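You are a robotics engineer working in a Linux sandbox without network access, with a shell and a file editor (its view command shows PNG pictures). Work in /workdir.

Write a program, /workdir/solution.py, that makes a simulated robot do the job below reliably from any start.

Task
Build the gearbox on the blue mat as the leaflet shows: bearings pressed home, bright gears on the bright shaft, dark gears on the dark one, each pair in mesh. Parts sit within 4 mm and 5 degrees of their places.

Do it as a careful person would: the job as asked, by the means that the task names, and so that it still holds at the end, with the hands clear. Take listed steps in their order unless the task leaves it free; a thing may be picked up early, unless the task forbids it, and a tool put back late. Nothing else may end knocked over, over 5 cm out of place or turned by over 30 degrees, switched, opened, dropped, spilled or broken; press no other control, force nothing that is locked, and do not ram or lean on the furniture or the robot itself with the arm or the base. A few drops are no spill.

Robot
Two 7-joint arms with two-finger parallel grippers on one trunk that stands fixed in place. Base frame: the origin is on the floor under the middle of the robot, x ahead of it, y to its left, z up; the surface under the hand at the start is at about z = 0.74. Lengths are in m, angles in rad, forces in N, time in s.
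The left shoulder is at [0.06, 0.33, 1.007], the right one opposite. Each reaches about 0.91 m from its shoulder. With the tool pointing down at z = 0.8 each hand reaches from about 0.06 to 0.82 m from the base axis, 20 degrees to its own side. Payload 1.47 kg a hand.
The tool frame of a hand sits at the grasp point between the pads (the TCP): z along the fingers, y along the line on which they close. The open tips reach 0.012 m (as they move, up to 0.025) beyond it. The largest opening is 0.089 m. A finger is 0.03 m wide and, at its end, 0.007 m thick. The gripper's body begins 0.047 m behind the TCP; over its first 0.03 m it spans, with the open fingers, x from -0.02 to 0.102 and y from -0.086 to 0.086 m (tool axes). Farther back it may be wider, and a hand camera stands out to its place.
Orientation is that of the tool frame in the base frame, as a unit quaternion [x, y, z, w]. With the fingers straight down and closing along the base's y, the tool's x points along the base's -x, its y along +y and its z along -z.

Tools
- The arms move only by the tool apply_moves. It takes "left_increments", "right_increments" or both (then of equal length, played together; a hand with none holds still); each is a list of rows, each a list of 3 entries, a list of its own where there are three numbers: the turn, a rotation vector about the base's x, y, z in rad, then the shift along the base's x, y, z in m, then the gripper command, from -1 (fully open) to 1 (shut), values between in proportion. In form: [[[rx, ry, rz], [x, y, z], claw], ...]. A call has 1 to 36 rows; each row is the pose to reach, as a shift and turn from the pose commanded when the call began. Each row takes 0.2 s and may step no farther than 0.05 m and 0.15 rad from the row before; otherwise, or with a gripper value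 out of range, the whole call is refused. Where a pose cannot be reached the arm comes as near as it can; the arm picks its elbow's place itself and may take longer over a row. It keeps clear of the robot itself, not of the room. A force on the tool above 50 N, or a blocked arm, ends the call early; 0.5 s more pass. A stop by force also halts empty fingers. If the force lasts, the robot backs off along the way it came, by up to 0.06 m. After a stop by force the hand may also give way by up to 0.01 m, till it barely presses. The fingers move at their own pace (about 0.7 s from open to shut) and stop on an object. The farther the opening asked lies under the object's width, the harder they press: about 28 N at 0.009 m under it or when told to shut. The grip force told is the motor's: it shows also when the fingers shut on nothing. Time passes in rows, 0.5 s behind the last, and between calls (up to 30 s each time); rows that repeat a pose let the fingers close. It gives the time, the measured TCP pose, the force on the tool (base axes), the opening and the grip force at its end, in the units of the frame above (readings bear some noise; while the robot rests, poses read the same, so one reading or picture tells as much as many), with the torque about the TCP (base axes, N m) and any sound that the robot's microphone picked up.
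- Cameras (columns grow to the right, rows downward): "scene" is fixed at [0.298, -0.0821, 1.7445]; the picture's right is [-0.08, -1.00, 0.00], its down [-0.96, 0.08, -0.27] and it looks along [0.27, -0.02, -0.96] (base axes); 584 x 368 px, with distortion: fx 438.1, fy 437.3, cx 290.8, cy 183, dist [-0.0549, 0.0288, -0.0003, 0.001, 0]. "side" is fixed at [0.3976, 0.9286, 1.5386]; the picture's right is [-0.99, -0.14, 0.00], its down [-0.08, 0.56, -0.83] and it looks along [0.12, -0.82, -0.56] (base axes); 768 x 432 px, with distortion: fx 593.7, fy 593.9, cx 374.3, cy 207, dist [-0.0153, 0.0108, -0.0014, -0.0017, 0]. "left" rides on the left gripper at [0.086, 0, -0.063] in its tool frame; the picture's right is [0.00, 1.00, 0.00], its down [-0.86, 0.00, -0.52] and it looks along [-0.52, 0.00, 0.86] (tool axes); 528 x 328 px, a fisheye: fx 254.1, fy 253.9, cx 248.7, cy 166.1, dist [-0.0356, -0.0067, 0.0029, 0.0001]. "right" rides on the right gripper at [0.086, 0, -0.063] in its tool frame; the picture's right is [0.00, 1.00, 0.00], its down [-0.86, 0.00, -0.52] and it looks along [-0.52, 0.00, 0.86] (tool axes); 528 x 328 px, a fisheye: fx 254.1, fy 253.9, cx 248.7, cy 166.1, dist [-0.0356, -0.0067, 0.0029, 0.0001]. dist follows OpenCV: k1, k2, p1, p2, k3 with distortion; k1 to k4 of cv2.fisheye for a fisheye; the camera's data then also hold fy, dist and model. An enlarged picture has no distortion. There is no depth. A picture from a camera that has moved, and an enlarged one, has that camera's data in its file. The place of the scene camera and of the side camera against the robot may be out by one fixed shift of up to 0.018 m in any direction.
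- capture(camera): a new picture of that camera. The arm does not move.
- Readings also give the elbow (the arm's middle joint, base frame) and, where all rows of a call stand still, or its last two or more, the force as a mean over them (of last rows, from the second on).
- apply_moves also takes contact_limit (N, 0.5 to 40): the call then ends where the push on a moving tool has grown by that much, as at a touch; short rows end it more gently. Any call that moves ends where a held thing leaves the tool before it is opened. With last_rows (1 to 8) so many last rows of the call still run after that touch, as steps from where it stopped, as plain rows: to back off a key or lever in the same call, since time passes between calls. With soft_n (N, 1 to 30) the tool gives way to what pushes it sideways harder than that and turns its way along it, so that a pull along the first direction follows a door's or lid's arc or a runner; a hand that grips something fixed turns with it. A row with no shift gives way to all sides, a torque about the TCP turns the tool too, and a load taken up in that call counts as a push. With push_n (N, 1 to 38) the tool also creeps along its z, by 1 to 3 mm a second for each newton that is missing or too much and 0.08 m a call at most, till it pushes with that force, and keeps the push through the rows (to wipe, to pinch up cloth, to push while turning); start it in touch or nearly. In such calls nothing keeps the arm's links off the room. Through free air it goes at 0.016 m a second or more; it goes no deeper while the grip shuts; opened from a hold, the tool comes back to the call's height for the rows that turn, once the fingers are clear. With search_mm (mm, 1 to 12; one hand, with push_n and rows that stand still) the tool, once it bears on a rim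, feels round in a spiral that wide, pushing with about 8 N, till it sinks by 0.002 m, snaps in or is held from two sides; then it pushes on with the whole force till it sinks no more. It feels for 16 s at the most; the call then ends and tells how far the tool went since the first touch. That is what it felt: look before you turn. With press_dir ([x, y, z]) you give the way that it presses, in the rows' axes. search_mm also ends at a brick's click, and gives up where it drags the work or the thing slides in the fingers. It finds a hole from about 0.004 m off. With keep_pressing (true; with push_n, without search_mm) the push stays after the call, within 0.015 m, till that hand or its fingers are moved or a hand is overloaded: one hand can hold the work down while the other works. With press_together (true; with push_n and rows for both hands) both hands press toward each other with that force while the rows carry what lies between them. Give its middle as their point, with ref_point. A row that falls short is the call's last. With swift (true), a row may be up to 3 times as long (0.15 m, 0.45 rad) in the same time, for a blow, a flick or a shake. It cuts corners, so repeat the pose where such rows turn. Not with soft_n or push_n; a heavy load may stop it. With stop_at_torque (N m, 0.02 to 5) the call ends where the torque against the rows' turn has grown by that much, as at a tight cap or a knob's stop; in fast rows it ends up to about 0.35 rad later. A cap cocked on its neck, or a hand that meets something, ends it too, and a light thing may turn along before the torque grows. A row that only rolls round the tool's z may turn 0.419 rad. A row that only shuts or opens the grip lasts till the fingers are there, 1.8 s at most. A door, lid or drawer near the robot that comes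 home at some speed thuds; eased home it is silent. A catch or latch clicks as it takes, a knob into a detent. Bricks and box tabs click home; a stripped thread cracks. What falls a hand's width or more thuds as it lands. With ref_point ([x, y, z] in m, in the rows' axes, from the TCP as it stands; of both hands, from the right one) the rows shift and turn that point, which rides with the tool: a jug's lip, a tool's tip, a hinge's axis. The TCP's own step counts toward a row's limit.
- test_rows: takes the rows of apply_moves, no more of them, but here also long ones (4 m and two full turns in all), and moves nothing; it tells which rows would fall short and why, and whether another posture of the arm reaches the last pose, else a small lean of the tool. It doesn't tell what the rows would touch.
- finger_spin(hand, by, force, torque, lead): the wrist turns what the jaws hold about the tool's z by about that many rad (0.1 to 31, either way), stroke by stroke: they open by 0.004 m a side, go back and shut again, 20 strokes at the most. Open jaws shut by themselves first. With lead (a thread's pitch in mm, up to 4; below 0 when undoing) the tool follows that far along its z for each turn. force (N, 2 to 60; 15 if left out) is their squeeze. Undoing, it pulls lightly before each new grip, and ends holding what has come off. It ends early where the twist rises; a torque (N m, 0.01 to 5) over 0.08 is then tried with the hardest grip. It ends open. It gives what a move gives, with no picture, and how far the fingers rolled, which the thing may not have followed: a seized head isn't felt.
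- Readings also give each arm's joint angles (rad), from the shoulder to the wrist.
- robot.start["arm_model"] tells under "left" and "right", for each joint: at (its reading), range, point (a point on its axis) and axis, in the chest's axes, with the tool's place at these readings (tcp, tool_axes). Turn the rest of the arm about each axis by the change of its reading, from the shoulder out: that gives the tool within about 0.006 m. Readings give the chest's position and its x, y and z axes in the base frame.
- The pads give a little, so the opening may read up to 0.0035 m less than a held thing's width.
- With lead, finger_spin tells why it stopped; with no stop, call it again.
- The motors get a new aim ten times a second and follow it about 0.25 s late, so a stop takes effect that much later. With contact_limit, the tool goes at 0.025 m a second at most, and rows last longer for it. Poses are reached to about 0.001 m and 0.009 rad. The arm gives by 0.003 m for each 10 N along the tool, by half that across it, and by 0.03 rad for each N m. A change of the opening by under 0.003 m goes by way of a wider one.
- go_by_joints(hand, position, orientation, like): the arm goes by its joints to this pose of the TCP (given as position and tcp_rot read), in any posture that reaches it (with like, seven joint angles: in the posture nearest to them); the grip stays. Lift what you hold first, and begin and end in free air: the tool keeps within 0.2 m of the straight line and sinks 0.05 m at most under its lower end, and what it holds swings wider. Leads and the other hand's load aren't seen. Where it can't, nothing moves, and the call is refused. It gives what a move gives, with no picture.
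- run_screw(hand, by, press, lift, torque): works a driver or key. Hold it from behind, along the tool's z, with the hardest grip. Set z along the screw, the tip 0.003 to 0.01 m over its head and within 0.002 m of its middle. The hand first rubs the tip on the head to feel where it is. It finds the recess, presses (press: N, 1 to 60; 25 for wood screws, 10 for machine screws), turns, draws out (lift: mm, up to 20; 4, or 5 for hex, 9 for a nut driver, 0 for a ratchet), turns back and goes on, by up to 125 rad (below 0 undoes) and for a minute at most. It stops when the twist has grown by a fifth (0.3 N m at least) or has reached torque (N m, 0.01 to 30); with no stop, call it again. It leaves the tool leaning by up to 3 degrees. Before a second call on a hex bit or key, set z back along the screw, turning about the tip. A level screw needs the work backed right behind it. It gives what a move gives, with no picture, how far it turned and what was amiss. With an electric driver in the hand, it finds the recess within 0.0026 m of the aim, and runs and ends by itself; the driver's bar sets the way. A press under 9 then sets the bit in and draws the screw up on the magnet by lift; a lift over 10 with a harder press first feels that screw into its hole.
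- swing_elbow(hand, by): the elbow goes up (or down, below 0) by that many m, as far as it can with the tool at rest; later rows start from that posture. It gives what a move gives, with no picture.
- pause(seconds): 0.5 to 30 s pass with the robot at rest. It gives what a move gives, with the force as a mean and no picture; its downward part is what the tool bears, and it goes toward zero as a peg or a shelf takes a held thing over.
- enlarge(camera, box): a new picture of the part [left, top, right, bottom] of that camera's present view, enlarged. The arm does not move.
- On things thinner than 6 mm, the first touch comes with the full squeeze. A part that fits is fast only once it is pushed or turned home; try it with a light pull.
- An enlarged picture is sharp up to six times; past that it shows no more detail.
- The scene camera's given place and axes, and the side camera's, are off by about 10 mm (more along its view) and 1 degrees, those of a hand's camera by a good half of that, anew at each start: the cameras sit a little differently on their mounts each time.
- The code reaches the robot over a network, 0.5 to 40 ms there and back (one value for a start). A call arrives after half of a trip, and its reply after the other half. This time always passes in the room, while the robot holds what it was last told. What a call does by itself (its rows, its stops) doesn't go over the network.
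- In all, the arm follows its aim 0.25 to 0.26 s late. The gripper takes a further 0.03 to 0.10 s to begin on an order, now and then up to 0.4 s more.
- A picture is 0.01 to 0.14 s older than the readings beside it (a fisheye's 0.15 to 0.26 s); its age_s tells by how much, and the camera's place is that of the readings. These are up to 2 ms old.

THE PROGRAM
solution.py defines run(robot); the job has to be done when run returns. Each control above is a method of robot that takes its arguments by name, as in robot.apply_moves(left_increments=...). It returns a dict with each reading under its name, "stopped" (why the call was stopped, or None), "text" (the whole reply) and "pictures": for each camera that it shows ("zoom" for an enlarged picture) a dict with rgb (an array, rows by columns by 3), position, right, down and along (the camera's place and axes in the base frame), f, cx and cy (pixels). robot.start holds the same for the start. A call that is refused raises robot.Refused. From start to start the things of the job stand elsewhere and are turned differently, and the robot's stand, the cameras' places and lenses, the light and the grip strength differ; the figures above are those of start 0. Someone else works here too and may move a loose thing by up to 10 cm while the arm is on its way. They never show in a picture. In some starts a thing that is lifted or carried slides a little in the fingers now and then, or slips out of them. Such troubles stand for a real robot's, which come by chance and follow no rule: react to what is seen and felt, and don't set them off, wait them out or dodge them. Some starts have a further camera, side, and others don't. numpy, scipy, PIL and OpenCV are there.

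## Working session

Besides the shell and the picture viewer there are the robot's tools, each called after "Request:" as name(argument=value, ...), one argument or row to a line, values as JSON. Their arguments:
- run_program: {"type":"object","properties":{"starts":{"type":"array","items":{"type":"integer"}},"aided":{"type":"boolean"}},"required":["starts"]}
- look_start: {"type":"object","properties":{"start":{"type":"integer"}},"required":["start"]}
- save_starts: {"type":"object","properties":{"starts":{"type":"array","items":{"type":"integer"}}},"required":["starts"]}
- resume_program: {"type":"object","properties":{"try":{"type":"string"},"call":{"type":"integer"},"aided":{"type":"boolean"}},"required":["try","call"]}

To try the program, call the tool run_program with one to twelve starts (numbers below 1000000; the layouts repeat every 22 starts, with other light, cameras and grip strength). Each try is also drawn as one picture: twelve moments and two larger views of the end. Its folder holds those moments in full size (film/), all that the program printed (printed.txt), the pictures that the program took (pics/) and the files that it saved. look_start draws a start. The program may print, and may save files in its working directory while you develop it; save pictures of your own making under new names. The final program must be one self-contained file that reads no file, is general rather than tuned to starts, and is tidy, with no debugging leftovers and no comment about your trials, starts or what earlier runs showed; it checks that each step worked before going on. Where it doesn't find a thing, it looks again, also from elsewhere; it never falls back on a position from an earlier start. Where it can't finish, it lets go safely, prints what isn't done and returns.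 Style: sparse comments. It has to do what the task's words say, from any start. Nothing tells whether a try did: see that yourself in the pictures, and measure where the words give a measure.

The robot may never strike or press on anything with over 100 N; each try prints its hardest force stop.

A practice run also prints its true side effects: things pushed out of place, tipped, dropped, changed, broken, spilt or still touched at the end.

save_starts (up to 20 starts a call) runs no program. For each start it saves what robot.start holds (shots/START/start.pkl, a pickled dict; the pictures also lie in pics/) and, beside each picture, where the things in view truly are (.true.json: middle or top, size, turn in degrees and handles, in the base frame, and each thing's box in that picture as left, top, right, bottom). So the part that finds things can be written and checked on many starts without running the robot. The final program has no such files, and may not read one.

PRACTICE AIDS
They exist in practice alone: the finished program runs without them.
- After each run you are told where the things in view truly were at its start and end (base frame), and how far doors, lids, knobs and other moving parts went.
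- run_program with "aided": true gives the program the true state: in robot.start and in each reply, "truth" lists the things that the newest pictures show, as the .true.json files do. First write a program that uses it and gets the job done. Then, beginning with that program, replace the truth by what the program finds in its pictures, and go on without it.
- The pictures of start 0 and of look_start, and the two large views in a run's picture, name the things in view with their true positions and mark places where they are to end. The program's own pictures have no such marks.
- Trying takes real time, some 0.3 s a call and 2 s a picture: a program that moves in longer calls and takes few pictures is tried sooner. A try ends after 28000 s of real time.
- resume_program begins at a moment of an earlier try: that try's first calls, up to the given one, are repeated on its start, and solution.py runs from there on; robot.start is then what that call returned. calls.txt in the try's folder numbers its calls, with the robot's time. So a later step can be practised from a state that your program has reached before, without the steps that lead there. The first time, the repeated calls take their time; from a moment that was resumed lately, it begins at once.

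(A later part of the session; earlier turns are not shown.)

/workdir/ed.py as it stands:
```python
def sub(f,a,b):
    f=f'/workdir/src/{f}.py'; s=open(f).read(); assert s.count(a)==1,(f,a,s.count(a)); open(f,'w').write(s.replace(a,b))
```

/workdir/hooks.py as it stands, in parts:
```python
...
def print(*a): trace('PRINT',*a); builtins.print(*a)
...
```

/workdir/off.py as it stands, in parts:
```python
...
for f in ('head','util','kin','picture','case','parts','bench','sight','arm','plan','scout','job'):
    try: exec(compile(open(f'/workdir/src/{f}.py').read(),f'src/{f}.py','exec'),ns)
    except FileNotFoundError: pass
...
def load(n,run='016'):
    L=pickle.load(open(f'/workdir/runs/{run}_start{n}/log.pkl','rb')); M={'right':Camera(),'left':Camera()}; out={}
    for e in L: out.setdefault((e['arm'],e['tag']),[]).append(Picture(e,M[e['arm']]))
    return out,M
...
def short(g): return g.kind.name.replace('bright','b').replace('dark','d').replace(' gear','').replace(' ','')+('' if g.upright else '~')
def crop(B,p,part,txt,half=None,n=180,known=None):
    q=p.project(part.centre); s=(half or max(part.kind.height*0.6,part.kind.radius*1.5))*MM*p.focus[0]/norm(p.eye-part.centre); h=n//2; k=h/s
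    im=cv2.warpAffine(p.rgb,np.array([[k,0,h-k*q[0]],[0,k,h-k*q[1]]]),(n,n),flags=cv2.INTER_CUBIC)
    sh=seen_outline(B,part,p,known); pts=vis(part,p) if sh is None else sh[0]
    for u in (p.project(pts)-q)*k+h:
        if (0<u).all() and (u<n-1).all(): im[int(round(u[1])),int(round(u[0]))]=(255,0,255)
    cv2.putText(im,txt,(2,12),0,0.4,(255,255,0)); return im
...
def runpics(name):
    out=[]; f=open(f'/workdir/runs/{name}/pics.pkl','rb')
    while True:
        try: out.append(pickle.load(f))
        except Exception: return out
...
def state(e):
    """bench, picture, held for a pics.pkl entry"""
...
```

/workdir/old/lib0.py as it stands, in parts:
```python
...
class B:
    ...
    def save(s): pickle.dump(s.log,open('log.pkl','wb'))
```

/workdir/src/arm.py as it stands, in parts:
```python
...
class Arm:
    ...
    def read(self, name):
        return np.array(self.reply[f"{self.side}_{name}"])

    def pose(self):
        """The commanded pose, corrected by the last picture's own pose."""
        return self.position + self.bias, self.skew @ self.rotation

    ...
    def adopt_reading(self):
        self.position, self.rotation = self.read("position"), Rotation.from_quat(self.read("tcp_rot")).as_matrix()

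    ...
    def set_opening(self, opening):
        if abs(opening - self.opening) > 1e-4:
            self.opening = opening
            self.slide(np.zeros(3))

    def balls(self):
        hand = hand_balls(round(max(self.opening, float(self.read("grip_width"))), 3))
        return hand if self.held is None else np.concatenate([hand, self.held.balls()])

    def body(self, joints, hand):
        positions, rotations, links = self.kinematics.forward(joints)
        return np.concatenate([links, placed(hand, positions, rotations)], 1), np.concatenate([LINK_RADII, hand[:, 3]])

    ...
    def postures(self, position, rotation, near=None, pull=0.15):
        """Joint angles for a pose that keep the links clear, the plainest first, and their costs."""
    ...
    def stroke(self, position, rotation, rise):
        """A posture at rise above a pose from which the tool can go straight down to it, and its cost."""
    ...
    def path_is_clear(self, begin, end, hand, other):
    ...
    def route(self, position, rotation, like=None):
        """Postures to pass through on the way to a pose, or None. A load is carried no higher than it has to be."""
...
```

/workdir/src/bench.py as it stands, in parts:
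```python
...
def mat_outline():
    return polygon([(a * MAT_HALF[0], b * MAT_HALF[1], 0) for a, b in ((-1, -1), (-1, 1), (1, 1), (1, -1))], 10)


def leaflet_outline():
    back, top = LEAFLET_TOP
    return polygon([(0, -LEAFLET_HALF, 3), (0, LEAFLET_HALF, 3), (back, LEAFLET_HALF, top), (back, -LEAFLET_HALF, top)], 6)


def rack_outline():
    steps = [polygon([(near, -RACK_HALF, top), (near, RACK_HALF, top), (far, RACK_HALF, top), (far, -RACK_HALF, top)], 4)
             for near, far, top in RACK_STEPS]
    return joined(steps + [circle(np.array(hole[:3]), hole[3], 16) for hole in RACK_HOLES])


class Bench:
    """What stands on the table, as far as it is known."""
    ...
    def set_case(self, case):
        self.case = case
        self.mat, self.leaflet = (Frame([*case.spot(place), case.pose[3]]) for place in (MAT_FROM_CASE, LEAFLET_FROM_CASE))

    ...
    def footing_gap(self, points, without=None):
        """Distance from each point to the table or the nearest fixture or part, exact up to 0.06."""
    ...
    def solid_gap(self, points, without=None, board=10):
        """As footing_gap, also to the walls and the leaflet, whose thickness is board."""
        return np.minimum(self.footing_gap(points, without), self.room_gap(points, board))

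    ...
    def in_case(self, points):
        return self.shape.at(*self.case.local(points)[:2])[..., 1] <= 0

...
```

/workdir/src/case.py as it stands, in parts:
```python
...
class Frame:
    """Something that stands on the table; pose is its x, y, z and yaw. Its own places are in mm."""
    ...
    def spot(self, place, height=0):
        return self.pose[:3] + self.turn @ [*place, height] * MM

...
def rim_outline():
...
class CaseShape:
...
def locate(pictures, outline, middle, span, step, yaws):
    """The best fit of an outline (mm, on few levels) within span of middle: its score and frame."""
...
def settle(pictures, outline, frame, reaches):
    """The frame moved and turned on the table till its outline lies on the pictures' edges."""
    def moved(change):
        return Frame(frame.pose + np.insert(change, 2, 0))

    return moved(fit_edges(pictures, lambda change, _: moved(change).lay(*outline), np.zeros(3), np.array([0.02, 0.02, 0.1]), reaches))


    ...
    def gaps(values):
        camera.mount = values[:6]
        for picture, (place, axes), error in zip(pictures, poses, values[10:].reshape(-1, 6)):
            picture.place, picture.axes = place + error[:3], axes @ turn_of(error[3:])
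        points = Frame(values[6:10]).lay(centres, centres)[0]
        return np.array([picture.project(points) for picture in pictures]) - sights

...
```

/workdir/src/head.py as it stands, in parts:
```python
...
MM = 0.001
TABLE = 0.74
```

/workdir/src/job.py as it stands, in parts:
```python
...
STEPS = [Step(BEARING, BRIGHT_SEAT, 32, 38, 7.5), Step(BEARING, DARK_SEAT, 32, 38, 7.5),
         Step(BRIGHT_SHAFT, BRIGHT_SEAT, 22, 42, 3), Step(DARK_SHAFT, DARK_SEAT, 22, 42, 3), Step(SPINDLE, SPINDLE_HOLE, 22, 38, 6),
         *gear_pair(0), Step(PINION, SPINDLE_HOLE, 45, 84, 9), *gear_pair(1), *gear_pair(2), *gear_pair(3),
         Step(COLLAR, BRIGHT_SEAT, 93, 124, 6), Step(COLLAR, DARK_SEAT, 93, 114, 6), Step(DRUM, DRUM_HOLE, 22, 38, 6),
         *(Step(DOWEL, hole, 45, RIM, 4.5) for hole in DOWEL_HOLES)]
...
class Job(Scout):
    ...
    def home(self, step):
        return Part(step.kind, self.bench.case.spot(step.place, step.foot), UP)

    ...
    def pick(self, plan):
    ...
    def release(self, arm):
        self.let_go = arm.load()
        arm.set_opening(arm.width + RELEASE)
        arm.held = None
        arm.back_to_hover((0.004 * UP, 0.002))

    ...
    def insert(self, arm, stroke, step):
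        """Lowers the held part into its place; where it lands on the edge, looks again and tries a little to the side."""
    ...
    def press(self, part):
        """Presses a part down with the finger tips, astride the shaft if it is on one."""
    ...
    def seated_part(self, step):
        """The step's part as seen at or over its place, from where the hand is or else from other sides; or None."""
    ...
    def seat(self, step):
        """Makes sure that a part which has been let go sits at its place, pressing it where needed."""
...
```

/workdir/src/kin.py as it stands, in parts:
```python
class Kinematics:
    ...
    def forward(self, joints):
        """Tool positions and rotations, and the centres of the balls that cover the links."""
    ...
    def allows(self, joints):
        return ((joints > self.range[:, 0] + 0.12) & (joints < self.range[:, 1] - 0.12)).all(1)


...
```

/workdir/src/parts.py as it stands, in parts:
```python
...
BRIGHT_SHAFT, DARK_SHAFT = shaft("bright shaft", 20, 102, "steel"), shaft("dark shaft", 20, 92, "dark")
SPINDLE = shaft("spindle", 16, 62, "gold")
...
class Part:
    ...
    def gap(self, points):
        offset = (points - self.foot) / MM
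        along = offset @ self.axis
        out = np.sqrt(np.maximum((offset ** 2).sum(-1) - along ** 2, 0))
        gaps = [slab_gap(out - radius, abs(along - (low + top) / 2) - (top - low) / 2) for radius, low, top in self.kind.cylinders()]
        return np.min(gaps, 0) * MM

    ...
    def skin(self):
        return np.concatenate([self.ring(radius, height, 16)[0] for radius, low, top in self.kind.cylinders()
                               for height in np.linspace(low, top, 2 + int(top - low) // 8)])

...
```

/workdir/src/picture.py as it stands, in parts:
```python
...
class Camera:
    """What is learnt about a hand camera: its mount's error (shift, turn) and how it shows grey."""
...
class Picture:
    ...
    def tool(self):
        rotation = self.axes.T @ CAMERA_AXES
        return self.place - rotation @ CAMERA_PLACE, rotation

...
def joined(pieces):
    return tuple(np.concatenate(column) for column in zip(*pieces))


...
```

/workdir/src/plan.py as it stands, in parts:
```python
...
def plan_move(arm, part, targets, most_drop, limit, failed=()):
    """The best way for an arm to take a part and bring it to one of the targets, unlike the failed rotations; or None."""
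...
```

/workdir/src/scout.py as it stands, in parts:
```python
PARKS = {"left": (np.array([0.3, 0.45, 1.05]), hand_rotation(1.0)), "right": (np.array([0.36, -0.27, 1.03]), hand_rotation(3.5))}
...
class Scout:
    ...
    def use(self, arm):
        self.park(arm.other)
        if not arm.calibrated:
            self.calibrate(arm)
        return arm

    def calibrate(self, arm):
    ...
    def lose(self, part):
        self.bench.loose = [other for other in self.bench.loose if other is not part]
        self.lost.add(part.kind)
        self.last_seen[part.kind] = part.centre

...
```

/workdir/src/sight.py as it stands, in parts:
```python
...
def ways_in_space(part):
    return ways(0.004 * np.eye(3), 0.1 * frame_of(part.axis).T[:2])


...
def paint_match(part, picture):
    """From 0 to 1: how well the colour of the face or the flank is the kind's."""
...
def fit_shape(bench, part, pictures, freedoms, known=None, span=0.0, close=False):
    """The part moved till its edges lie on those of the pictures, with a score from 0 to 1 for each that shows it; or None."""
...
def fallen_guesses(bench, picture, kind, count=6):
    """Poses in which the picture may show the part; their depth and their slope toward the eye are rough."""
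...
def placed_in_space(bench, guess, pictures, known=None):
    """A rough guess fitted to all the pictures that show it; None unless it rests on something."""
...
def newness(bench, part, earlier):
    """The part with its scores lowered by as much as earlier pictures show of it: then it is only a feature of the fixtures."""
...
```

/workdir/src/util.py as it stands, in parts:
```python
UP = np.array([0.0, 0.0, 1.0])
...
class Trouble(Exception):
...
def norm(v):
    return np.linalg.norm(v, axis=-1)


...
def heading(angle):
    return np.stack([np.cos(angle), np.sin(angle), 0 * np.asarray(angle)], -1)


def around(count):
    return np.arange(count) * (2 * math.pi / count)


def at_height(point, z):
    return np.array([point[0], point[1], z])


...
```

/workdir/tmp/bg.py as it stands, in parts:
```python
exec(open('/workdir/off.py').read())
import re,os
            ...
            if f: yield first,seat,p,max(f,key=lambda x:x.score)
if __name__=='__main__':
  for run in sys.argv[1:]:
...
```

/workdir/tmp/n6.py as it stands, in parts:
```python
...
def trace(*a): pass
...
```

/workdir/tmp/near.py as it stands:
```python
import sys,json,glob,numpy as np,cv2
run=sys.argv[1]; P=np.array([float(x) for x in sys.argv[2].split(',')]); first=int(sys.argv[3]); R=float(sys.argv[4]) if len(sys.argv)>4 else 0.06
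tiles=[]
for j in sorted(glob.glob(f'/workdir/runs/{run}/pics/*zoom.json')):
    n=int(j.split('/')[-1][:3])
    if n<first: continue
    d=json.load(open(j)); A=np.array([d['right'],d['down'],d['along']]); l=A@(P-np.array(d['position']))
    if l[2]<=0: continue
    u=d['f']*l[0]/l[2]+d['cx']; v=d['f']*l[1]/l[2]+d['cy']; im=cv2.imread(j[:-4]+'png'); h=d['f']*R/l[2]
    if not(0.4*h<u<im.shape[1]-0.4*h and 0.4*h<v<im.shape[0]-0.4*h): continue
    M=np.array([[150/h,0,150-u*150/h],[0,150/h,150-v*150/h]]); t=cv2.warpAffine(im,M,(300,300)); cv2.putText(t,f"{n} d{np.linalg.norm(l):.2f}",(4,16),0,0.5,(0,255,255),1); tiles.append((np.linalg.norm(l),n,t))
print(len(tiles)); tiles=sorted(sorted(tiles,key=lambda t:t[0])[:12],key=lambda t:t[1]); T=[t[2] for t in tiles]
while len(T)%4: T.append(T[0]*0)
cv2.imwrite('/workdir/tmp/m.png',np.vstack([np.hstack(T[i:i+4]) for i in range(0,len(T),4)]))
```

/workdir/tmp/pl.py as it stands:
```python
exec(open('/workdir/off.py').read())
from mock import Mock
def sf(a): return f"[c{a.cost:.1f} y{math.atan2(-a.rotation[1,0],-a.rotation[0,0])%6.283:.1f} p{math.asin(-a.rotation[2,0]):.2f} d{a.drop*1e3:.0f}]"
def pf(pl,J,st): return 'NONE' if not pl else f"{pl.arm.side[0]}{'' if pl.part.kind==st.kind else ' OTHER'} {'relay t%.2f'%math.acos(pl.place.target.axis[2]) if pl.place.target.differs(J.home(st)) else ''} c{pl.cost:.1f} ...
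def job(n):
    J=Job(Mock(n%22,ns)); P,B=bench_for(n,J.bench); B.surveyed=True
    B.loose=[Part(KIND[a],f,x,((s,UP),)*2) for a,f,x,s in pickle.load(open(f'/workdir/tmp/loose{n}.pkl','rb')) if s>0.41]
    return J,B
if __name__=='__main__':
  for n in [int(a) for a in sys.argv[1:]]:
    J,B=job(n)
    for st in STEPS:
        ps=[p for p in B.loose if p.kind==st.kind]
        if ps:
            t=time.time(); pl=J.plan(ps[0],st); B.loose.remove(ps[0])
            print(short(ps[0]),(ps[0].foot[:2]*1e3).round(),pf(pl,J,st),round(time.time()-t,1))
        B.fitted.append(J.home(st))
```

```bash
cd /workdir && cat > tmp/rb.py <<'EOF'
import sys; sys.path.insert(0,'/workdir')
exec(open('/workdir/off.py').read())
import os
def pic(name,n,cam,opening=0.0):
    f=glob.glob(f'/workdir/runs/{name}/pics/{n:03d}_*.json')[0]
    d=json.load(open(f)); d['rgb']=np.array(Image.open(f[:-4]+'png').convert('RGB'))
    return Picture(d,cam,opening)
def numbers(name): return sorted(int(os.path.basename(f).split('_')[0]) for f in glob.glob(f'/workdir/runs/{name}/pics/*.json') if not os.path.basename(f).startswith('000'))
def rebuild(name):
    cam=Camera(); B=Bench(); N=numbers(name); cache=f'/workdir/tmp/rb_{name}.pkl'
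    if os.path.exists(cache):
        cam.mount,cam.grey,fr=pickle.load(open(cache,'rb')); B.case,B.mat,B.leaflet,B.rack=[Frame(x) for x in fr]; B.surveyed=True; return B,cam
    over=[pic(name,n,cam) for n in N[:2]]
    best=max((locate([p],rim_outline(),np.array([0.62,-0.1,TABLE]),0.4,0.002,around(90)) for p in over),key=lambda f:f[0])
    B.set_case(best[1]); ps=[pic(name,n,cam) for n in N[2:6]]
    case,fits=calibrate(ps,B.case); print(fits); B.set_case(case)
    B.mat=settle(over,mat_outline(),B.mat,(6,4,2)); B.leaflet=settle(over,leaflet_outline(),B.leaflet,(8,5,3,2))
    _,rack=locate(over,rack_outline(),B.mat.pose,0.4,0.002,around(90)); B.rack=settle(over,rack_outline(),rack,(2,1.5))
    B.rack=settle([pic(name,N[6],cam)],rack_outline(),B.rack,(6,3,2)); B.surveyed=True
    pickle.dump((cam.mount,cam.grey,[f.pose for f in(B.case,B.mat,B.leaflet,B.rack)]),open(cache,'wb'))
    return B,cam
class FakeRobot:
    Refused=RuntimeError
    def __init__(s,n): s.start=dict(pickle.load(open(f'/workdir/shots/{n%22}/start.pkl','rb')))
def fake_job(n,B):
    job=Job(FakeRobot(n)); job.bench=B
    for a in(job.right,job.left): a.bench=B; a.reply=dict(a.reply)
    put(job.left,*PARKS['left']); job.left.parked=True
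    return job
def put(arm,position,rotation,joints=None):
    if joints is None: joints=arm.postures(position,rotation)[0][0]
    arm.reply[f'{arm.side}_joint angles']=joints; arm.reply[f'{arm.side}_position']=position; arm.reply[f'{arm.side}_tcp_rot']=Rotation.from_matrix(rotation).as_quat(); arm.adopt_reading()
if __name__=='__main__':
    for n in sys.argv[1:]:
        B,cam=rebuild(n); print(n,B.case.pose,B.mat.pose,B.leaflet.pose,B.rack.pose)
EOF
ls shots; for n in 2209 2210 2211; do timeout 300 python tmp/rb.py 038_start$n & done; wait
```

```text
0
1
10
11
12
13
14
15
16
17
18
19
2
20
21
3
4
5
6
7
8
9
[ 8 11  9 10]
038_start2209 [ 0.6  -0.08  0.74  0.  ] [ 0.71 -0.08  0.74  0.  ] [ 0.78 -0.08  0.74  0.  ] [ 0.71 -0.31  0.74  0.06]
[11 11 11 11]
038_start2211 [ 0.6  -0.08  0.74  0.  ] [ 0.71 -0.08  0.74  0.  ] [ 0.78 -0.08  0.74  0.  ] [ 0.72 -0.3   0.74  0.03]
[11 11 11 11]
038_start2210 [ 0.6  -0.13  0.74  0.  ] [ 0.71 -0.13  0.74  0.  ] [ 0.77 -0.13  0.74 -0.01] [ 0.7  -0.34  0.74  6.23]
```

```bash
cd /workdir && cat > tmp/rt.py <<'EOF'
exec(open('/workdir/tmp/rb.py').read().split("if __name__")[0])
def why(arm,a,b,hand,other):
    share = np.linspace(0, 1, 12 + int(abs(b - a).max() * 16))[:, None]
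    joints = a + share * (b - a); path = arm.kinematics.forward(joints)[0]
    dev=norm(path - path[0] - share * (path[-1] - path[0])).max(); sink=path[[0,-1],2].min()-path[:,2].min()
    c,r=arm.body(joints,hand); gaps=arm.bench.gap(c)-r; large=r>0.009
    apart=(norm(c[:, large, None] - other[0]) - other[1]).min(2) - r[large]
    m=gaps.min(0)-np.minimum(0.012,np.minimum(gaps[0],gaps[-1])-0.003)
    return f"dev{dev:.3f} sink{sink:.3f} gap{m.min():.3f}(ball{m.argmin()}) end{gaps[-1].min():.3f} apart{apart.min():.3f}"
for n,last,kind,at in ((2210,511,'collar',(0.899,-0.394)),(2209,706,'dowel',(0.471,-0.348))):
    name=f'038_start{n}'; B,cam=rebuild(name); job=fake_job(n,B); arm=job.right
    k=[s.kind.name for s in STEPS].index(kind)+1
    B.fitted=[job.home(s) for s in STEPS[:k]]
    part=Part(KIND[kind],np.array([*at,B.case.pose[2]]),UP,((0.8,np.array([0.5,0,1.])),)*2); B.loose=[part]
    p=pic(name,last,cam); pos,rot=p.tool(); J,C=arm.postures(pos,rot); print(n,pos,rot[:,0],rot[:,2]); print(np.column_stack([J,C])[:3])
    put(arm,pos,rot,J[0]); arm.opening=0.02; arm.reply['right_grip_width']=0.02
    plan=job.plan(part,STEPS[k]); print(plan.arm.side,plan.cost,plan.pick.position,plan.pick.rotation[:,0],plan.pick.rotation[:,2],plan.pick.joints,plan.pick.rise)
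    s=plan.pick; a=plan.arm
    print('route',a.route(s.position+s.rise*UP,s.rotation,s.joints))
    c,r=a.other.body(a.other.read("joint angles")[None],a.other.balls()); other=c[0,r>0.009],r[r>0.009]
    print(why(a,a.read('joint angles'),s.joints,a.balls(),other))
    print('park',arm.route(*PARKS['right']))
EOF
timeout 500 python tmp/rt.py
```

```text
2210 [ 0.6  -0.13  0.92] [-0.99 -0.13 -0.  ] [ 0.  0. -1.]
[[ 0.35  0.41  0.    1.65  0.    1.09 -2.92  0.  ]
 [ 0.07  0.43  0.34  1.65 -0.16  1.09 -2.82  0.2 ]
 [-0.17  0.49  0.64  1.64 -0.31  1.12 -2.72  0.39]]
right 5.518181464194285 [ 0.89 -0.4   0.77] [-0.71 -0.29 -0.64] [ 0.6   0.25 -0.76] [-0.24  1.21  0.24  0.85  0.32  0.52  2.29] 0.05
route [array([ 0.38,  0.27,  0.  ,  1.41,  0.  ,  1.46, -2.89]), array([-0.27,  0.85,  0.24,  1.07,  0.28,  0.64,  2.41]), array([-0.24,  1.21,  0.24,  0.85,  0.32,  0.52,  2.29])]
dev0.074 sink0.000 gap-0.068(ball105) end0.007 apart0.380
park [array([ 0.2 , -0.6 , -0.  ,  2.4 ,  0.  ,  1.34, -0.16])]
2209 [ 0.42 -0.31  0.92] [ 0.81 -0.53  0.25] [ 0.21 -0.13 -0.97]
[[-0.15 -0.46  0.27  2.68 -0.06  0.71  0.73  0.08]
 [-0.32 -0.49  0.44  2.68  0.07  0.71  0.63  0.23]
 [-0.47 -0.53  0.6   2.68  0.2   0.72  0.54  0.38]]
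right 0.31528434230483715 [ 0.47 -0.35  0.78] [ 0.87 -0.5   0.  ] [ 0.  0. -1.] [ 1.03  0.09 -1.07  2.44  0.13  0.66  0.38] 0.05
route None
dev0.033 sink0.000 gap-0.015(ball1) end0.037 apart0.342
park [array([-0.23, -0.64,  0.32,  2.39,  0.19,  1.37, -0.36])]
```

```bash
cd /workdir && cp -r src src_bak_0950 && cat > tmp/e1.py <<'EOF'
import sys; sys.path.insert(0,'/workdir')
from ed import sub
sub('arm','''            if len(route) > len(shares[:1]) + 1 and all(self.path_is_clear(a, b, hand, other) for a, b in zip(route, route[1:])):
                return route[1:]
        return None
''','''            if len(route) > len(shares[:1]) + 1 and all(self.path_is_clear(a, b, hand, other) for a, b in zip(route, route[1:])):
                return route[1:]
        return self.roundabout(here, goals, hand, other) if len(goals) else None

    def roundabout(self, here, goals, hand, other):
        """Grows random routes from both ends till two of them can be joined."""
        random, trees = np.random.default_rng(0), ([[here]], [[goal] for goal in goals])
        for turn in range(800):
            own, opposite = trees[turn % 2], trees[1 - turn % 2]
            branch = own[random.integers(len(own))]
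            via = branch[-1] + random.random() * (0.35 * random.normal(size=7) + random.random() * (opposite[0][0] - branch[-1]))
            centres, radii = self.body(via[None], hand)
            roomy = self.kinematics.allows(via[None])[0] and (self.bench.gap(centres) - radii).min() > 0.015
            if roomy and self.path_is_clear(branch[-1], via, hand, other):
                own.append(branch + [via])
                nearest = min(opposite, key=lambda each: norm(each[-1] - via))
                route = (own[-1] + nearest[::-1])[::-1 if turn % 2 else 1]
                if all(self.path_is_clear(a, b, hand, other) for a, b in [(via, nearest[-1]), route[-2:]]):
                    trace("roundabout", turn, len(route))
                    return route[1:]
        return None
''')
EOF
python tmp/e1.py && timeout 500 python tmp/rt.py; cat tmp/pr.py
```

```text
2210 [ 0.6  -0.13  0.92] [-0.99 -0.13 -0.  ] [ 0.  0. -1.]
[[ 0.35  0.41  0.    1.65  0.    1.09 -2.92  0.  ]
 [ 0.07  0.43  0.34  1.65 -0.16  1.09 -2.82  0.2 ]
 [-0.17  0.49  0.64  1.64 -0.31  1.12 -2.72  0.39]]
right 5.518181464194285 [ 0.89 -0.4   0.77] [-0.71 -0.29 -0.64] [ 0.6   0.25 -0.76] [-0.24  1.21  0.24  0.85  0.32  0.52  2.29] 0.05
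route [array([ 0.38,  0.27,  0.  ,  1.41,  0.  ,  1.46, -2.89]), array([-0.27,  0.85,  0.24,  1.07,  0.28,  0.64,  2.41]), array([-0.24,  1.21,  0.24,  0.85,  0.32,  0.52,  2.29])]
dev0.074 sink0.000 gap-0.068(ball105) end0.007 apart0.380
park [array([ 0.2 , -0.6 , -0.  ,  2.4 ,  0.  ,  1.34, -0.16])]
2209 [ 0.42 -0.31  0.92] [ 0.81 -0.53  0.25] [ 0.21 -0.13 -0.97]
[[-0.15 -0.46  0.27  2.68 -0.06  0.71  0.73  0.08]
 [-0.32 -0.49  0.44  2.68  0.07  0.71  0.63  0.23]
 [-0.47 -0.53  0.6   2.68  0.2   0.72  0.54  0.38]]
right 0.31528434230483715 [ 0.47 -0.35  0.78] [ 0.87 -0.5   0.  ] [ 0.  0. -1.] [ 1.03  0.09 -1.07  2.44  0.13  0.66  0.38] 0.05
route [array([ 0.65,  0.05, -0.06,  2.08,  0.02,  0.85,  0.84]), array([ 1.03,  0.09, -1.07,  2.44,  0.13,  0.66,  0.38])]
dev0.033 sink0.000 gap-0.015(ball1) end0.037 apart0.342
park [array([-0.23, -0.64,  0.32,  2.39,  0.19,  1.37, -0.36])]
__name__='x'
exec(open('/workdir/tmp/pl.py').read())
rng=np.random.default_rng(int(sys.argv[1])); T0=time.time()
while time.time()-T0<float(sys.argv[2]):
    n=rng.choice(STARTS); J,B=job(n); i=rng.choice([2,3,4,16,17,18]); st=STEPS[i]; k=st.kind
    own=[p for p in B.loose if p.kind==k]
    if not own: continue
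    for s in STEPS[:i]:
        B.fitted.append(J.home(s)); g=[p for p in B.loose if p.kind==s.kind]
        if g and not (s.kind==k and len(g)<2): B.loose.remove(g[0])
    o=[p for p in B.loose if p.kind==k][0]; B.loose.remove(o)
    for _ in range(200):
        ax=math.sin(k.lying_tilt)*heading(rng.uniform(0,6.28))+math.cos(k.lying_tilt)*UP
        c=at_height(o.centre+rng.normal(size=3)*0.05,B.case.pose[2]+k.ride(k.lying_tilt)); p=Part(k,c-ax*k.height/2*MM,ax,((0.5,UP),)*2)
        if B.solid_gap(p.skin()+0.0005*UP,None,500).min()>0: break
    else: continue
    if rng.random()<0.5:
        d=np.cross(unit(ax*[1,1,0]),UP)*rng.choice([-1,1])*0.001
        for _ in range(80):
            if B.solid_gap(p.moved(d).skin()+0.0005*UP,None,500).min()<0: break
            p=p.moved(d)
    B.loose.append(p); t=time.time(); out=[]
    print(n,short(p),(p.centre[:2]*1e3).round(),'hd%.1f'%math.atan2(ax[1],ax[0]),'wall%.0f'%(B.room_gap(p.skin()*[1,1,0]+0.8*UP).min()*1e3),'fix%.0f'%(B.fixture_gap(p.skin()).min()*1e3),end=': ')
    for _ in range(3):
        pl=J.plan(p,st); out.append(pf(pl,J,st))
        if not pl or not pl.place.target.differs(J.home(st)): break
        B.loose.remove(pl.part); r=pl.place.target; r=replace(r if not r.upright else Part(r.kind,at_height(r.centre,B.case.pose[2]),UP),sights=((0.5,UP),)*2); B.loose.append(r)
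        if pl.part is p: p=r
    print(' => '.join(out),round(time.time()-t),flush=True)
```

```bash
cd /workdir && cat > tmp/rt2.py <<'EOF'
exec(open('/workdir/tmp/rb.py').read().split("if __name__")[0])
rng=np.random.default_rng(int(sys.argv[1])); T0=time.time(); runs=sorted(glob.glob('/workdir/runs/037_*'))
name=os.path.basename(runs[int(sys.argv[1])%7]); E=[e for e in runpics(name) if e['arm']=='right' and e['frames'][3] is not None][20:]
n=int(name.split('start')[1]); stat={}; used=[]
def trace(*a):
    if a[0]=='roundabout': used.append(a[1:])
while time.time()-T0<float(sys.argv[2]):
    e=E[rng.integers(len(E))]; B,p,held=state(e); job=fake_job(n,B); arm=job.right
    if held or len(B.fitted)>18: continue
    st=STEPS[len(B.fitted)]; k=st.kind
    if k in (BRIGHT_SHAFT,DARK_SHAFT,SPINDLE): continue
    for _ in range(100):
        c=B.mat.spot((rng.uniform(-300,260),rng.uniform(-375,200))); part=Part(k,at_height(c,B.case.pose[2]),UP,((0.8,UP),)*2)
        if B.gap(part.skin()+0.002*UP).min()>0.0015 and not B.in_case(c): break
    B.loose.append(part); pos,rot=p.tool(); J,C=arm.postures(pos,rot)
    if not len(J): continue
    put(arm,pos,rot,J[rng.integers(min(3,len(J)))]); arm.opening=e['opening']; arm.reply['right_grip_width']=e['opening']
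    plan=plan_move(arm,part,[(0,job.home(st))],st.drop*MM,9.0)
    if not plan: stat['noplan']=stat.get('noplan',0)+1; continue
    s=plan.pick; arm.opening=s.opening; used.clear(); t=time.time(); r=arm.route(s.position+s.rise*UP,s.rotation,s.joints); t=time.time()-t
    key='plain' if r and not used else 'round' if r else 'none'
    if key!='plain': print(name,key,used,short(part),(part.foot*1e3).round(),f'{t:.1f}s',flush=True)
    stat[key]=stat.get(key,0)+1
    if r:
        put(arm,s.position+s.rise*UP,s.rotation,r[-1]); B.loose.remove(part); arm.held=s.held; s=plan.place
        used.clear(); t=time.time(); r=arm.route(s.position+s.rise*UP,s.rotation,s.joints); t=time.time()-t
        key='L plain' if r and not used else 'L round' if r else 'L none'
        if key!='L plain': print(name,key,used,short(part),(part.foot*1e3).round(),f'{t:.1f}s',flush=True)
        stat[key]=stat.get(key,0)+1
print(stat)
EOF
nproc; for i in 0 1 2 3 4 5 6; do OMP_NUM_THREADS=1 timeout 400 python tmp/rt2.py $i 200 > tmp/rt2_$i.txt 2>&1 & done; wait; cat tmp/rt2_?.txt
```

```text
2
{'plain': 13, 'L plain': 13}
{'plain': 11, 'L plain': 11, 'noplan': 1}
{'plain': 9, 'L plain': 9}
{'plain': 14, 'L plain': 14, 'noplan': 1}
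{'plain': 16, 'L plain': 16}
{'plain': 18, 'L plain': 18, 'noplan': 1}
{'plain': 12, 'L plain': 12}
```

```bash
cd /workdir && sed -i 's/c=B.mat.spot((rng.uniform(-300,260),rng.uniform(-375,200)))/c=B.mat.spot((rng.choice([rng.uniform(-300,-180),rng.uniform(120,260)]),rng.uniform(-375,-230)))/' tmp/rt2.py && for i in 1 2; do OMP_NUM_THREADS=1 timeout 400 python tmp/rt2.py $i 280 > tmp/rt2_$i.txt 2>&1 & done; wait; cat tmp/rt2_[12].txt
```

```text
037_start1102 L round [(17, 6)] collar [ 849. -394.  740.] 0.5s
037_start1102 round [(41, 6)] dblue [ 876. -484.  740.] 0.8s
037_start1102 round [(274, 9)] bgreen [ 898. -451.  740.] 1.3s
037_start1102 L round [(24, 5)] bgreen [ 898. -451.  740.] 0.6s
{'plain': 42, 'L plain': 42, 'L round': 2, 'noplan': 14, 'round': 2}
{'plain': 44, 'L plain': 44, 'noplan': 18}
```

```bash
cd /workdir && cat > tmp/e2.py <<'EOF'
import sys; sys.path.insert(0,'/workdir')
from ed import sub
sub('job','''        self.use(arm).set_opening(stroke.opening)
        self.examined, self.recent = None, []
''','''        self.failures.append((part, stroke.rotation))  # taken back once the grip or the drag has worked
        self.use(arm).set_opening(stroke.opening)
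        self.examined, self.recent = None, []
''')
sub('job','''            self.failures.append((part, stroke.rotation))
            self.lose(part)
            raise Trouble("it is not where it was seen")''','''            self.lose(part)
            raise Trouble("it is not where it was seen")''')
sub('job','''contact_limit=2):
            self.failures.append((part, stroke.rotation))
            self.lose(part)
        elif arm.pose()[0][2] < stroke.position[2] + (0.002 if part.upright else 0.008):
''','''contact_limit=2):
            self.lose(part)
        elif arm.pose()[0][2] < stroke.position[2] + (0.002 if part.upright else 0.008):
            self.failures.pop()
''')
sub('job','''        else:
            self.failures.append((part, stroke.rotation))
        trace("dragged"''','''        trace("dragged"''')
sub('job','''            self.failures.append((part, stroke.rotation))
            raise Trouble("the fingers met''','''            raise Trouble("the fingers met''')
sub('job','''            self.failures.append((part, stroke.rotation))
            raise Trouble("the fingers did not close on it")
''','''            raise Trouble("the fingers did not close on it")
        self.failures.pop()
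''')
sub('job','''        for presses in range(4):
            part = self.seated_part(step)
''','''        for presses in range(4):
            part, self.let_go = self.seated_part(step), None
''')
sub('job','''            if presses < 3:
                self.press(part)
''','''            if presses < 3:
                self.let_go = part
                self.press(part)
''')
sub('job','''            self.release(arm)
        self.let_go = None
        self.seat(step)
''','''            self.release(arm)
        self.seat(step)
''')
EOF
python tmp/e2.py; cat runs/038_start2211/printed.txt | uniq -c; timeout 100 python tmp/near.py 038_start2211 0.609,-0.007,0.795 400; ls runs/038_start2211/pics | grep png | awk -F_ '$1>395' | tr '\n' ' '
```

```text
      1 The spindle: it slipped in the fingers.
      1 The dark green gear: the right arm was stopped on its way: stopped (right hand): the held thing left the tool; the commanded pose is now the measured one.
      3 The dark green gear: it was not found.
      1 Stopped: the dark green gear could not be fitted. Not fitted: dark green gear, bright blue gear, dark blue gear, collar, collar, shift drum, dowel, dowel.
17
396_zoom.png 398_zoom.png 403_zoom.png 405_zoom.png 408_zoom.png 411_zoom.png 424_zoom.png 426_zoom.png 428_zoom.png 431_zoom.png 433_zoom.png 435_zoom.png 437_zoom.png 439_zoom.png 443_zoom.png 446_zoom.png 448_zoom.png 450_zoom.png 452_zoom.png 454_zoom.png 457_zoom.png 459_zoom.png 461_zoom.png 463_zoom.png 466_zoom.png 469_zoom.png 472_zoom.png 474_zoom.png 476_zoom.png 478_zoom.png 480_zoom.png 482_zoom.png 484_zoom.png 487_zoom.png 489_zoom.png 491_zoom.png 494_zoom.png 497_zoom.png 499_zoom.png 501_zoom.png 504_zoom.png 506_zoom.png 509_zoom.png 512_zoom.png 514_zoom.png 516_zoom.png 518_zoom.png 521_zoom.png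 523_zoom.png 526_zoom.png 529_zoom.png 531_zoom.png 534_zoom.png 536_zoom.png 538_zoom.png 540_zoom.png 543_zoom.png 545_zoom.png 548_zoom.png 551_zoom.png 553_zoom.png 555_zoom.png 557_zoom.png 559_zoom.png 562_zoom.png 565_zoom.png 568_zoom.png 570_zoom.png 573_zoom.png 575_zoom.png 
```

View /workdir/tmp/m.png

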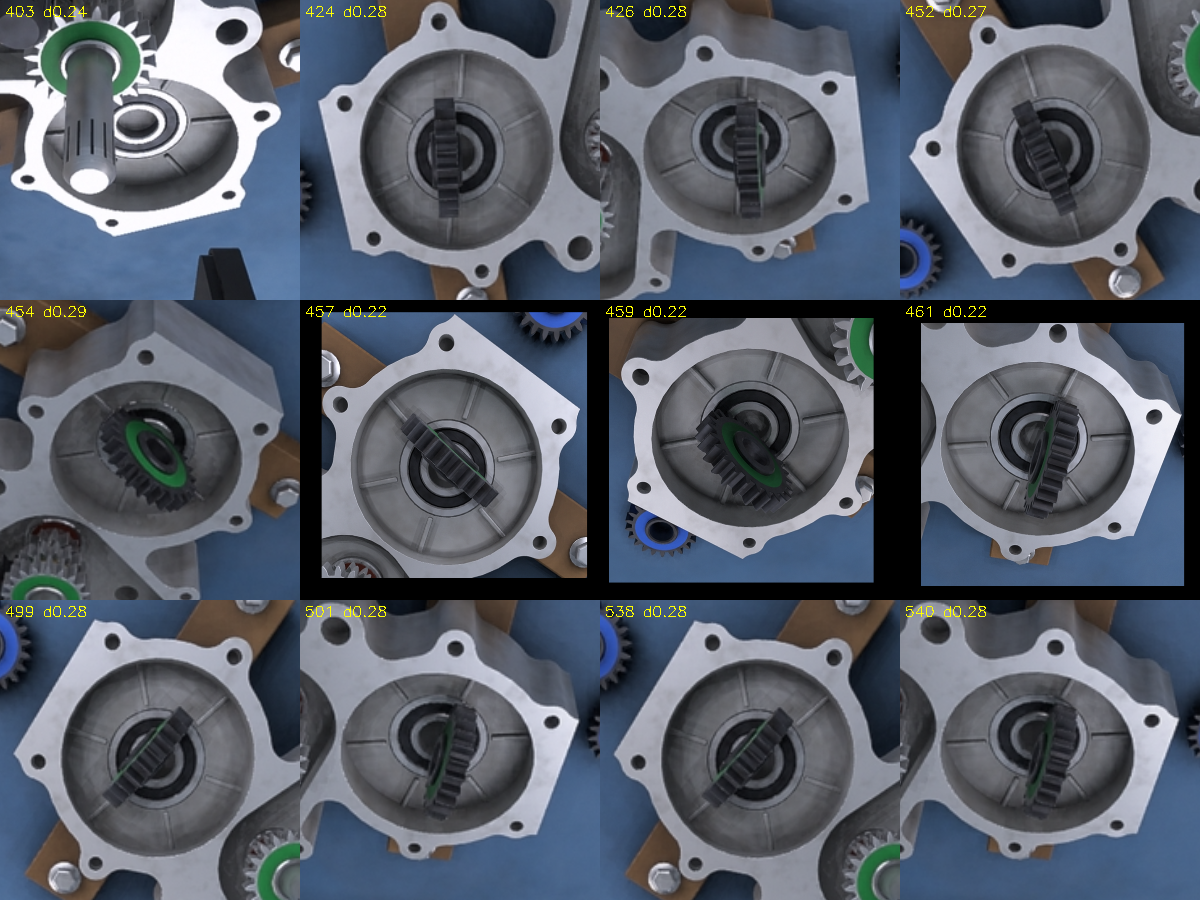

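```bash
cd /workdir && cat > tmp/eg.py <<'EOF'
exec(open('/workdir/tmp/rb.py').read().split("if __name__")[0])
name='038_start2211'; B,cam=rebuild(name); job=fake_job(2211,B); K=KIND['dark green gear']
k=[s.kind.name for s in STEPS].index(K.name); B.fitted=[job.home(s) for s in STEPS[:k]]
P={n:pic(name,n,cam,0.02) for n in (424,426,452,454,457,459,461)}; earlier=[pic(name,n,cam) for n in numbers(name)[2:7]]
f=lambda g: g and f"{(g.centre*1e3).round(1)} ax{g.axis} "+str([round(s,2) for s,_ in g.sights])
for n in (424,426,452,454):
    G=[g for g in fallen_guesses(B,P[n],K) if norm(g.centre-[0.609,-0.007,0.795])<0.04]
    print(n,[f(g) for g in G])
    for g in G:
        r=placed_in_space(B,g,[P[n]]+[P[m] for m in (454,452,426,424) if m!=n]); print('  ->',f(r), r and f(newness(B,r,earlier)))
ims=[]
for ang in (0,0.2,-0.2):
    ax=heading(ang); g=Part(K,np.array([0.609,-0.007,0.795])-ax*0.006,ax); ps=[P[n] for n in (457,459,461)]
    r=fit_shape(B,g,ps,ways_in_space(g)); print('shape',f(r),[paint_match(r,p) for p in ps])
    r=placed_in_space(B,g,ps); print('placed',f(r), r and f(newness(B,r,earlier)))
    r=r or g
    print('gaps',B.solid_gap(r.skin()).min(),B.footing_gap(r.skin()).min())
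    ims+=[crop(B,p,r,'',n=300) for p in ps]+[crop(B,earlier[0],r,'',n=300)]
Image.fromarray(np.vstack([np.hstack(ims[i*4:i*4+4]) for i in range(3)])).save('/workdir/tmp/m.png')
EOF
timeout 500 python tmp/eg.py
```

```text
424 ['[613.   -4.2 784.7] ax[ 0.98 -0.18  0.11] []', '[588.2  -4.3 786.1] ax[0.2  0.98 0.1 ] []']
  -> [617.4  -6.2 774.4] ax[-0.75  0.11  0.65] [0.09, 0.06, 0.08, 0.04] [617.4  -6.2 774.4] ax[-0.75  0.11  0.65] [-0.04, -0.08, -0.05, -0.09]
  -> [592.3  -4.  809.1] ax[ 0.19  0.98 -0.02] [0.17, 0.06, 0.15, 0.13] [592.3  -4.  809.1] ax[ 0.19  0.98 -0.02] [0.16, 0.05, 0.13, 0.11]
426 ['[630.2  -8.9 781.9] ax[0.04 1.   0.03] []', '[611.2  -5.8 794.4] ax[0.05 1.   0.03] []']
  -> None None
  -> [614.6  -6.7 788. ] ax[-0.61  0.21  0.76] [0.0, 0.0, 0.0, 0.0] [614.6  -6.7 788. ] ax[-0.61  0.21  0.76] [-0.13, -0.13, -0.13, -0.13]
452 ['[612.2  -7.6 763. ] ax[-0.15 -0.98  0.12] []', '[630.2 -10.3 763.4] ax[0.14 0.98 0.12] []']
  -> None None
  -> None None
454 ['[609.9  -5.6 795. ] ax[0.19 0.97 0.17] []']
  -> [609.8  -5.5 795. ] ax[0.12 0.99 0.08] [0.35, 0.14, 0.26, 0.2] [609.8  -5.5 795. ] ax[0.12 0.99 0.08] [0.28, 0.07, 0.19, 0.13]
shape [609.   -7.  794.8] ax[ 1.   -0.02  0.03] [0, 0, 0.0] [0.6, 0.6, 0.0]
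placed None None
gaps -0.006606709207819001 -0.006606709207819001
shape [609.3  -6.5 794.2] ax[0.98 0.21 0.01] [0.0, 0.01, 0.02] [0.6, 0.6, 0.0]
placed None None
gaps -0.0061735965753460815 -0.0061735965753460815
shape [609.3  -6.8 795. ] ax[ 0.98 -0.22 -0.02] [0, 0, 0.07] [0.6, 0.6, 0.0]
placed None None
gaps -0.0061735965753460815 -0.0061735965753460815
```

View /workdir/tmp/m.png

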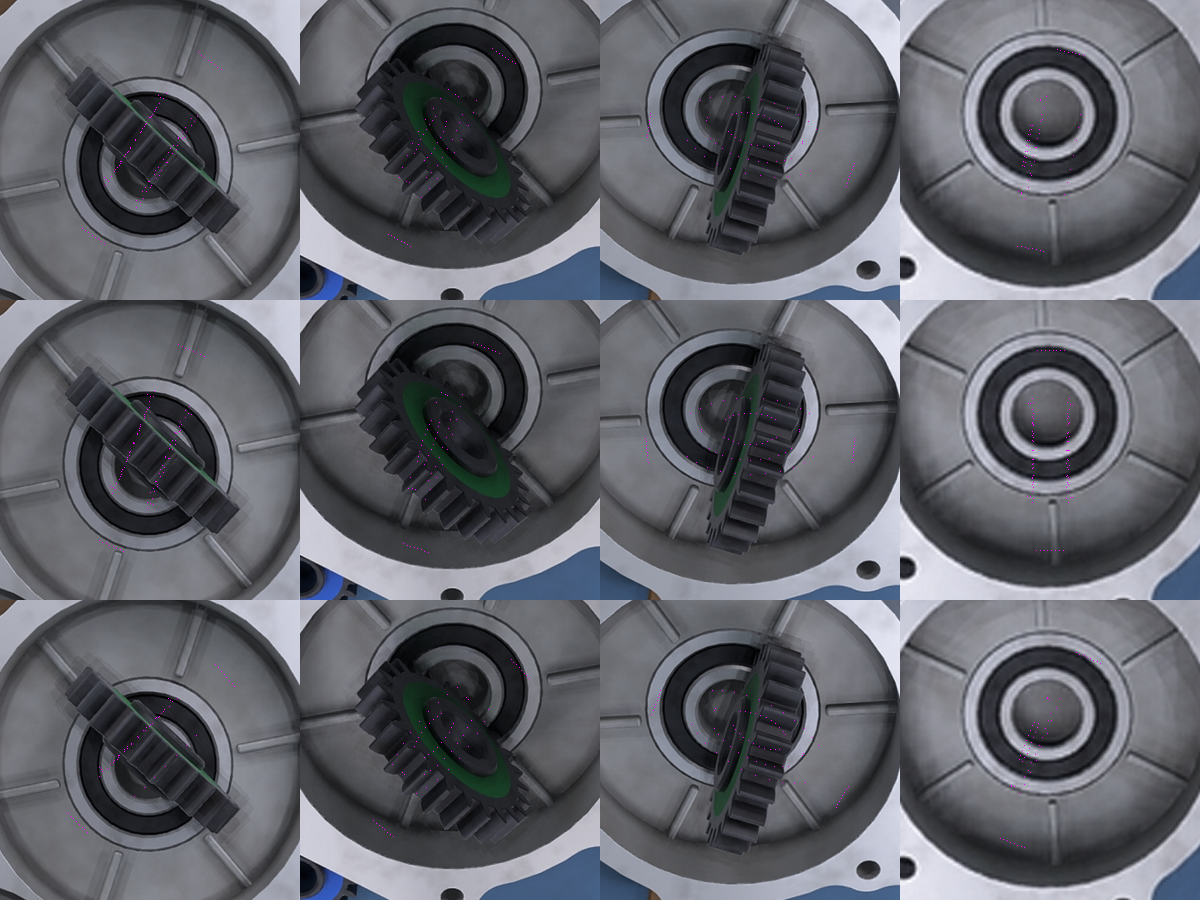

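```bash
cd /workdir && sed -i 's/for ang in (0,0.2,-0.2):/for ang in (1.45,1.3,1.6):/; s/for n in (424,426,452,454):/for n in ():/' tmp/eg.py && timeout 500 python tmp/eg.py
```

```text
shape [609.6  -7.1 795.3] ax[ 0.12  0.99 -0.03] [0.34, 0.44, 0.22] [0.6, 1.0, 0.6]
placed [607.4  -6.6 802.2] ax[-0.13 -0.99  0.02] [0.09, 0.09, 0.08] [607.4  -6.6 802.2] ax[-0.13 -0.99  0.02] [0.04, 0.05, 0.03]
gaps 0.0007399209231700183 0.0007399209231700183
shape [609.3  -7.  794.6] ax[ 0.17  0.99 -0.02] [0.22, 0.27, 0.58] [0.6, 0.6, 0.6]
placed [609.7  -7.1 795.5] ax[-0.12 -0.99  0.03] [0.14, 0.36, 0.15] [609.7  -7.1 795.5] ax[-0.12 -0.99  0.03] [0.07, 0.29, 0.08]
gaps -0.006091412931525571 -0.006091412931525571
shape [609.4  -7.2 795.2] ax[ 0.08  1.   -0.03] [0.17, 0.35, 0.12] [0.6, 1.0, 0.6]
placed [611.1 -11.7 777.5] ax[ 0.12 -0.41  0.9 ] [0.0, 0.0, 0.0] [611.1 -11.7 777.5] ax[ 0.12 -0.41  0.9 ] [-0.43, -0.43, -0.43]
gaps -0.010473133393093314 -0.010473133393093314
```

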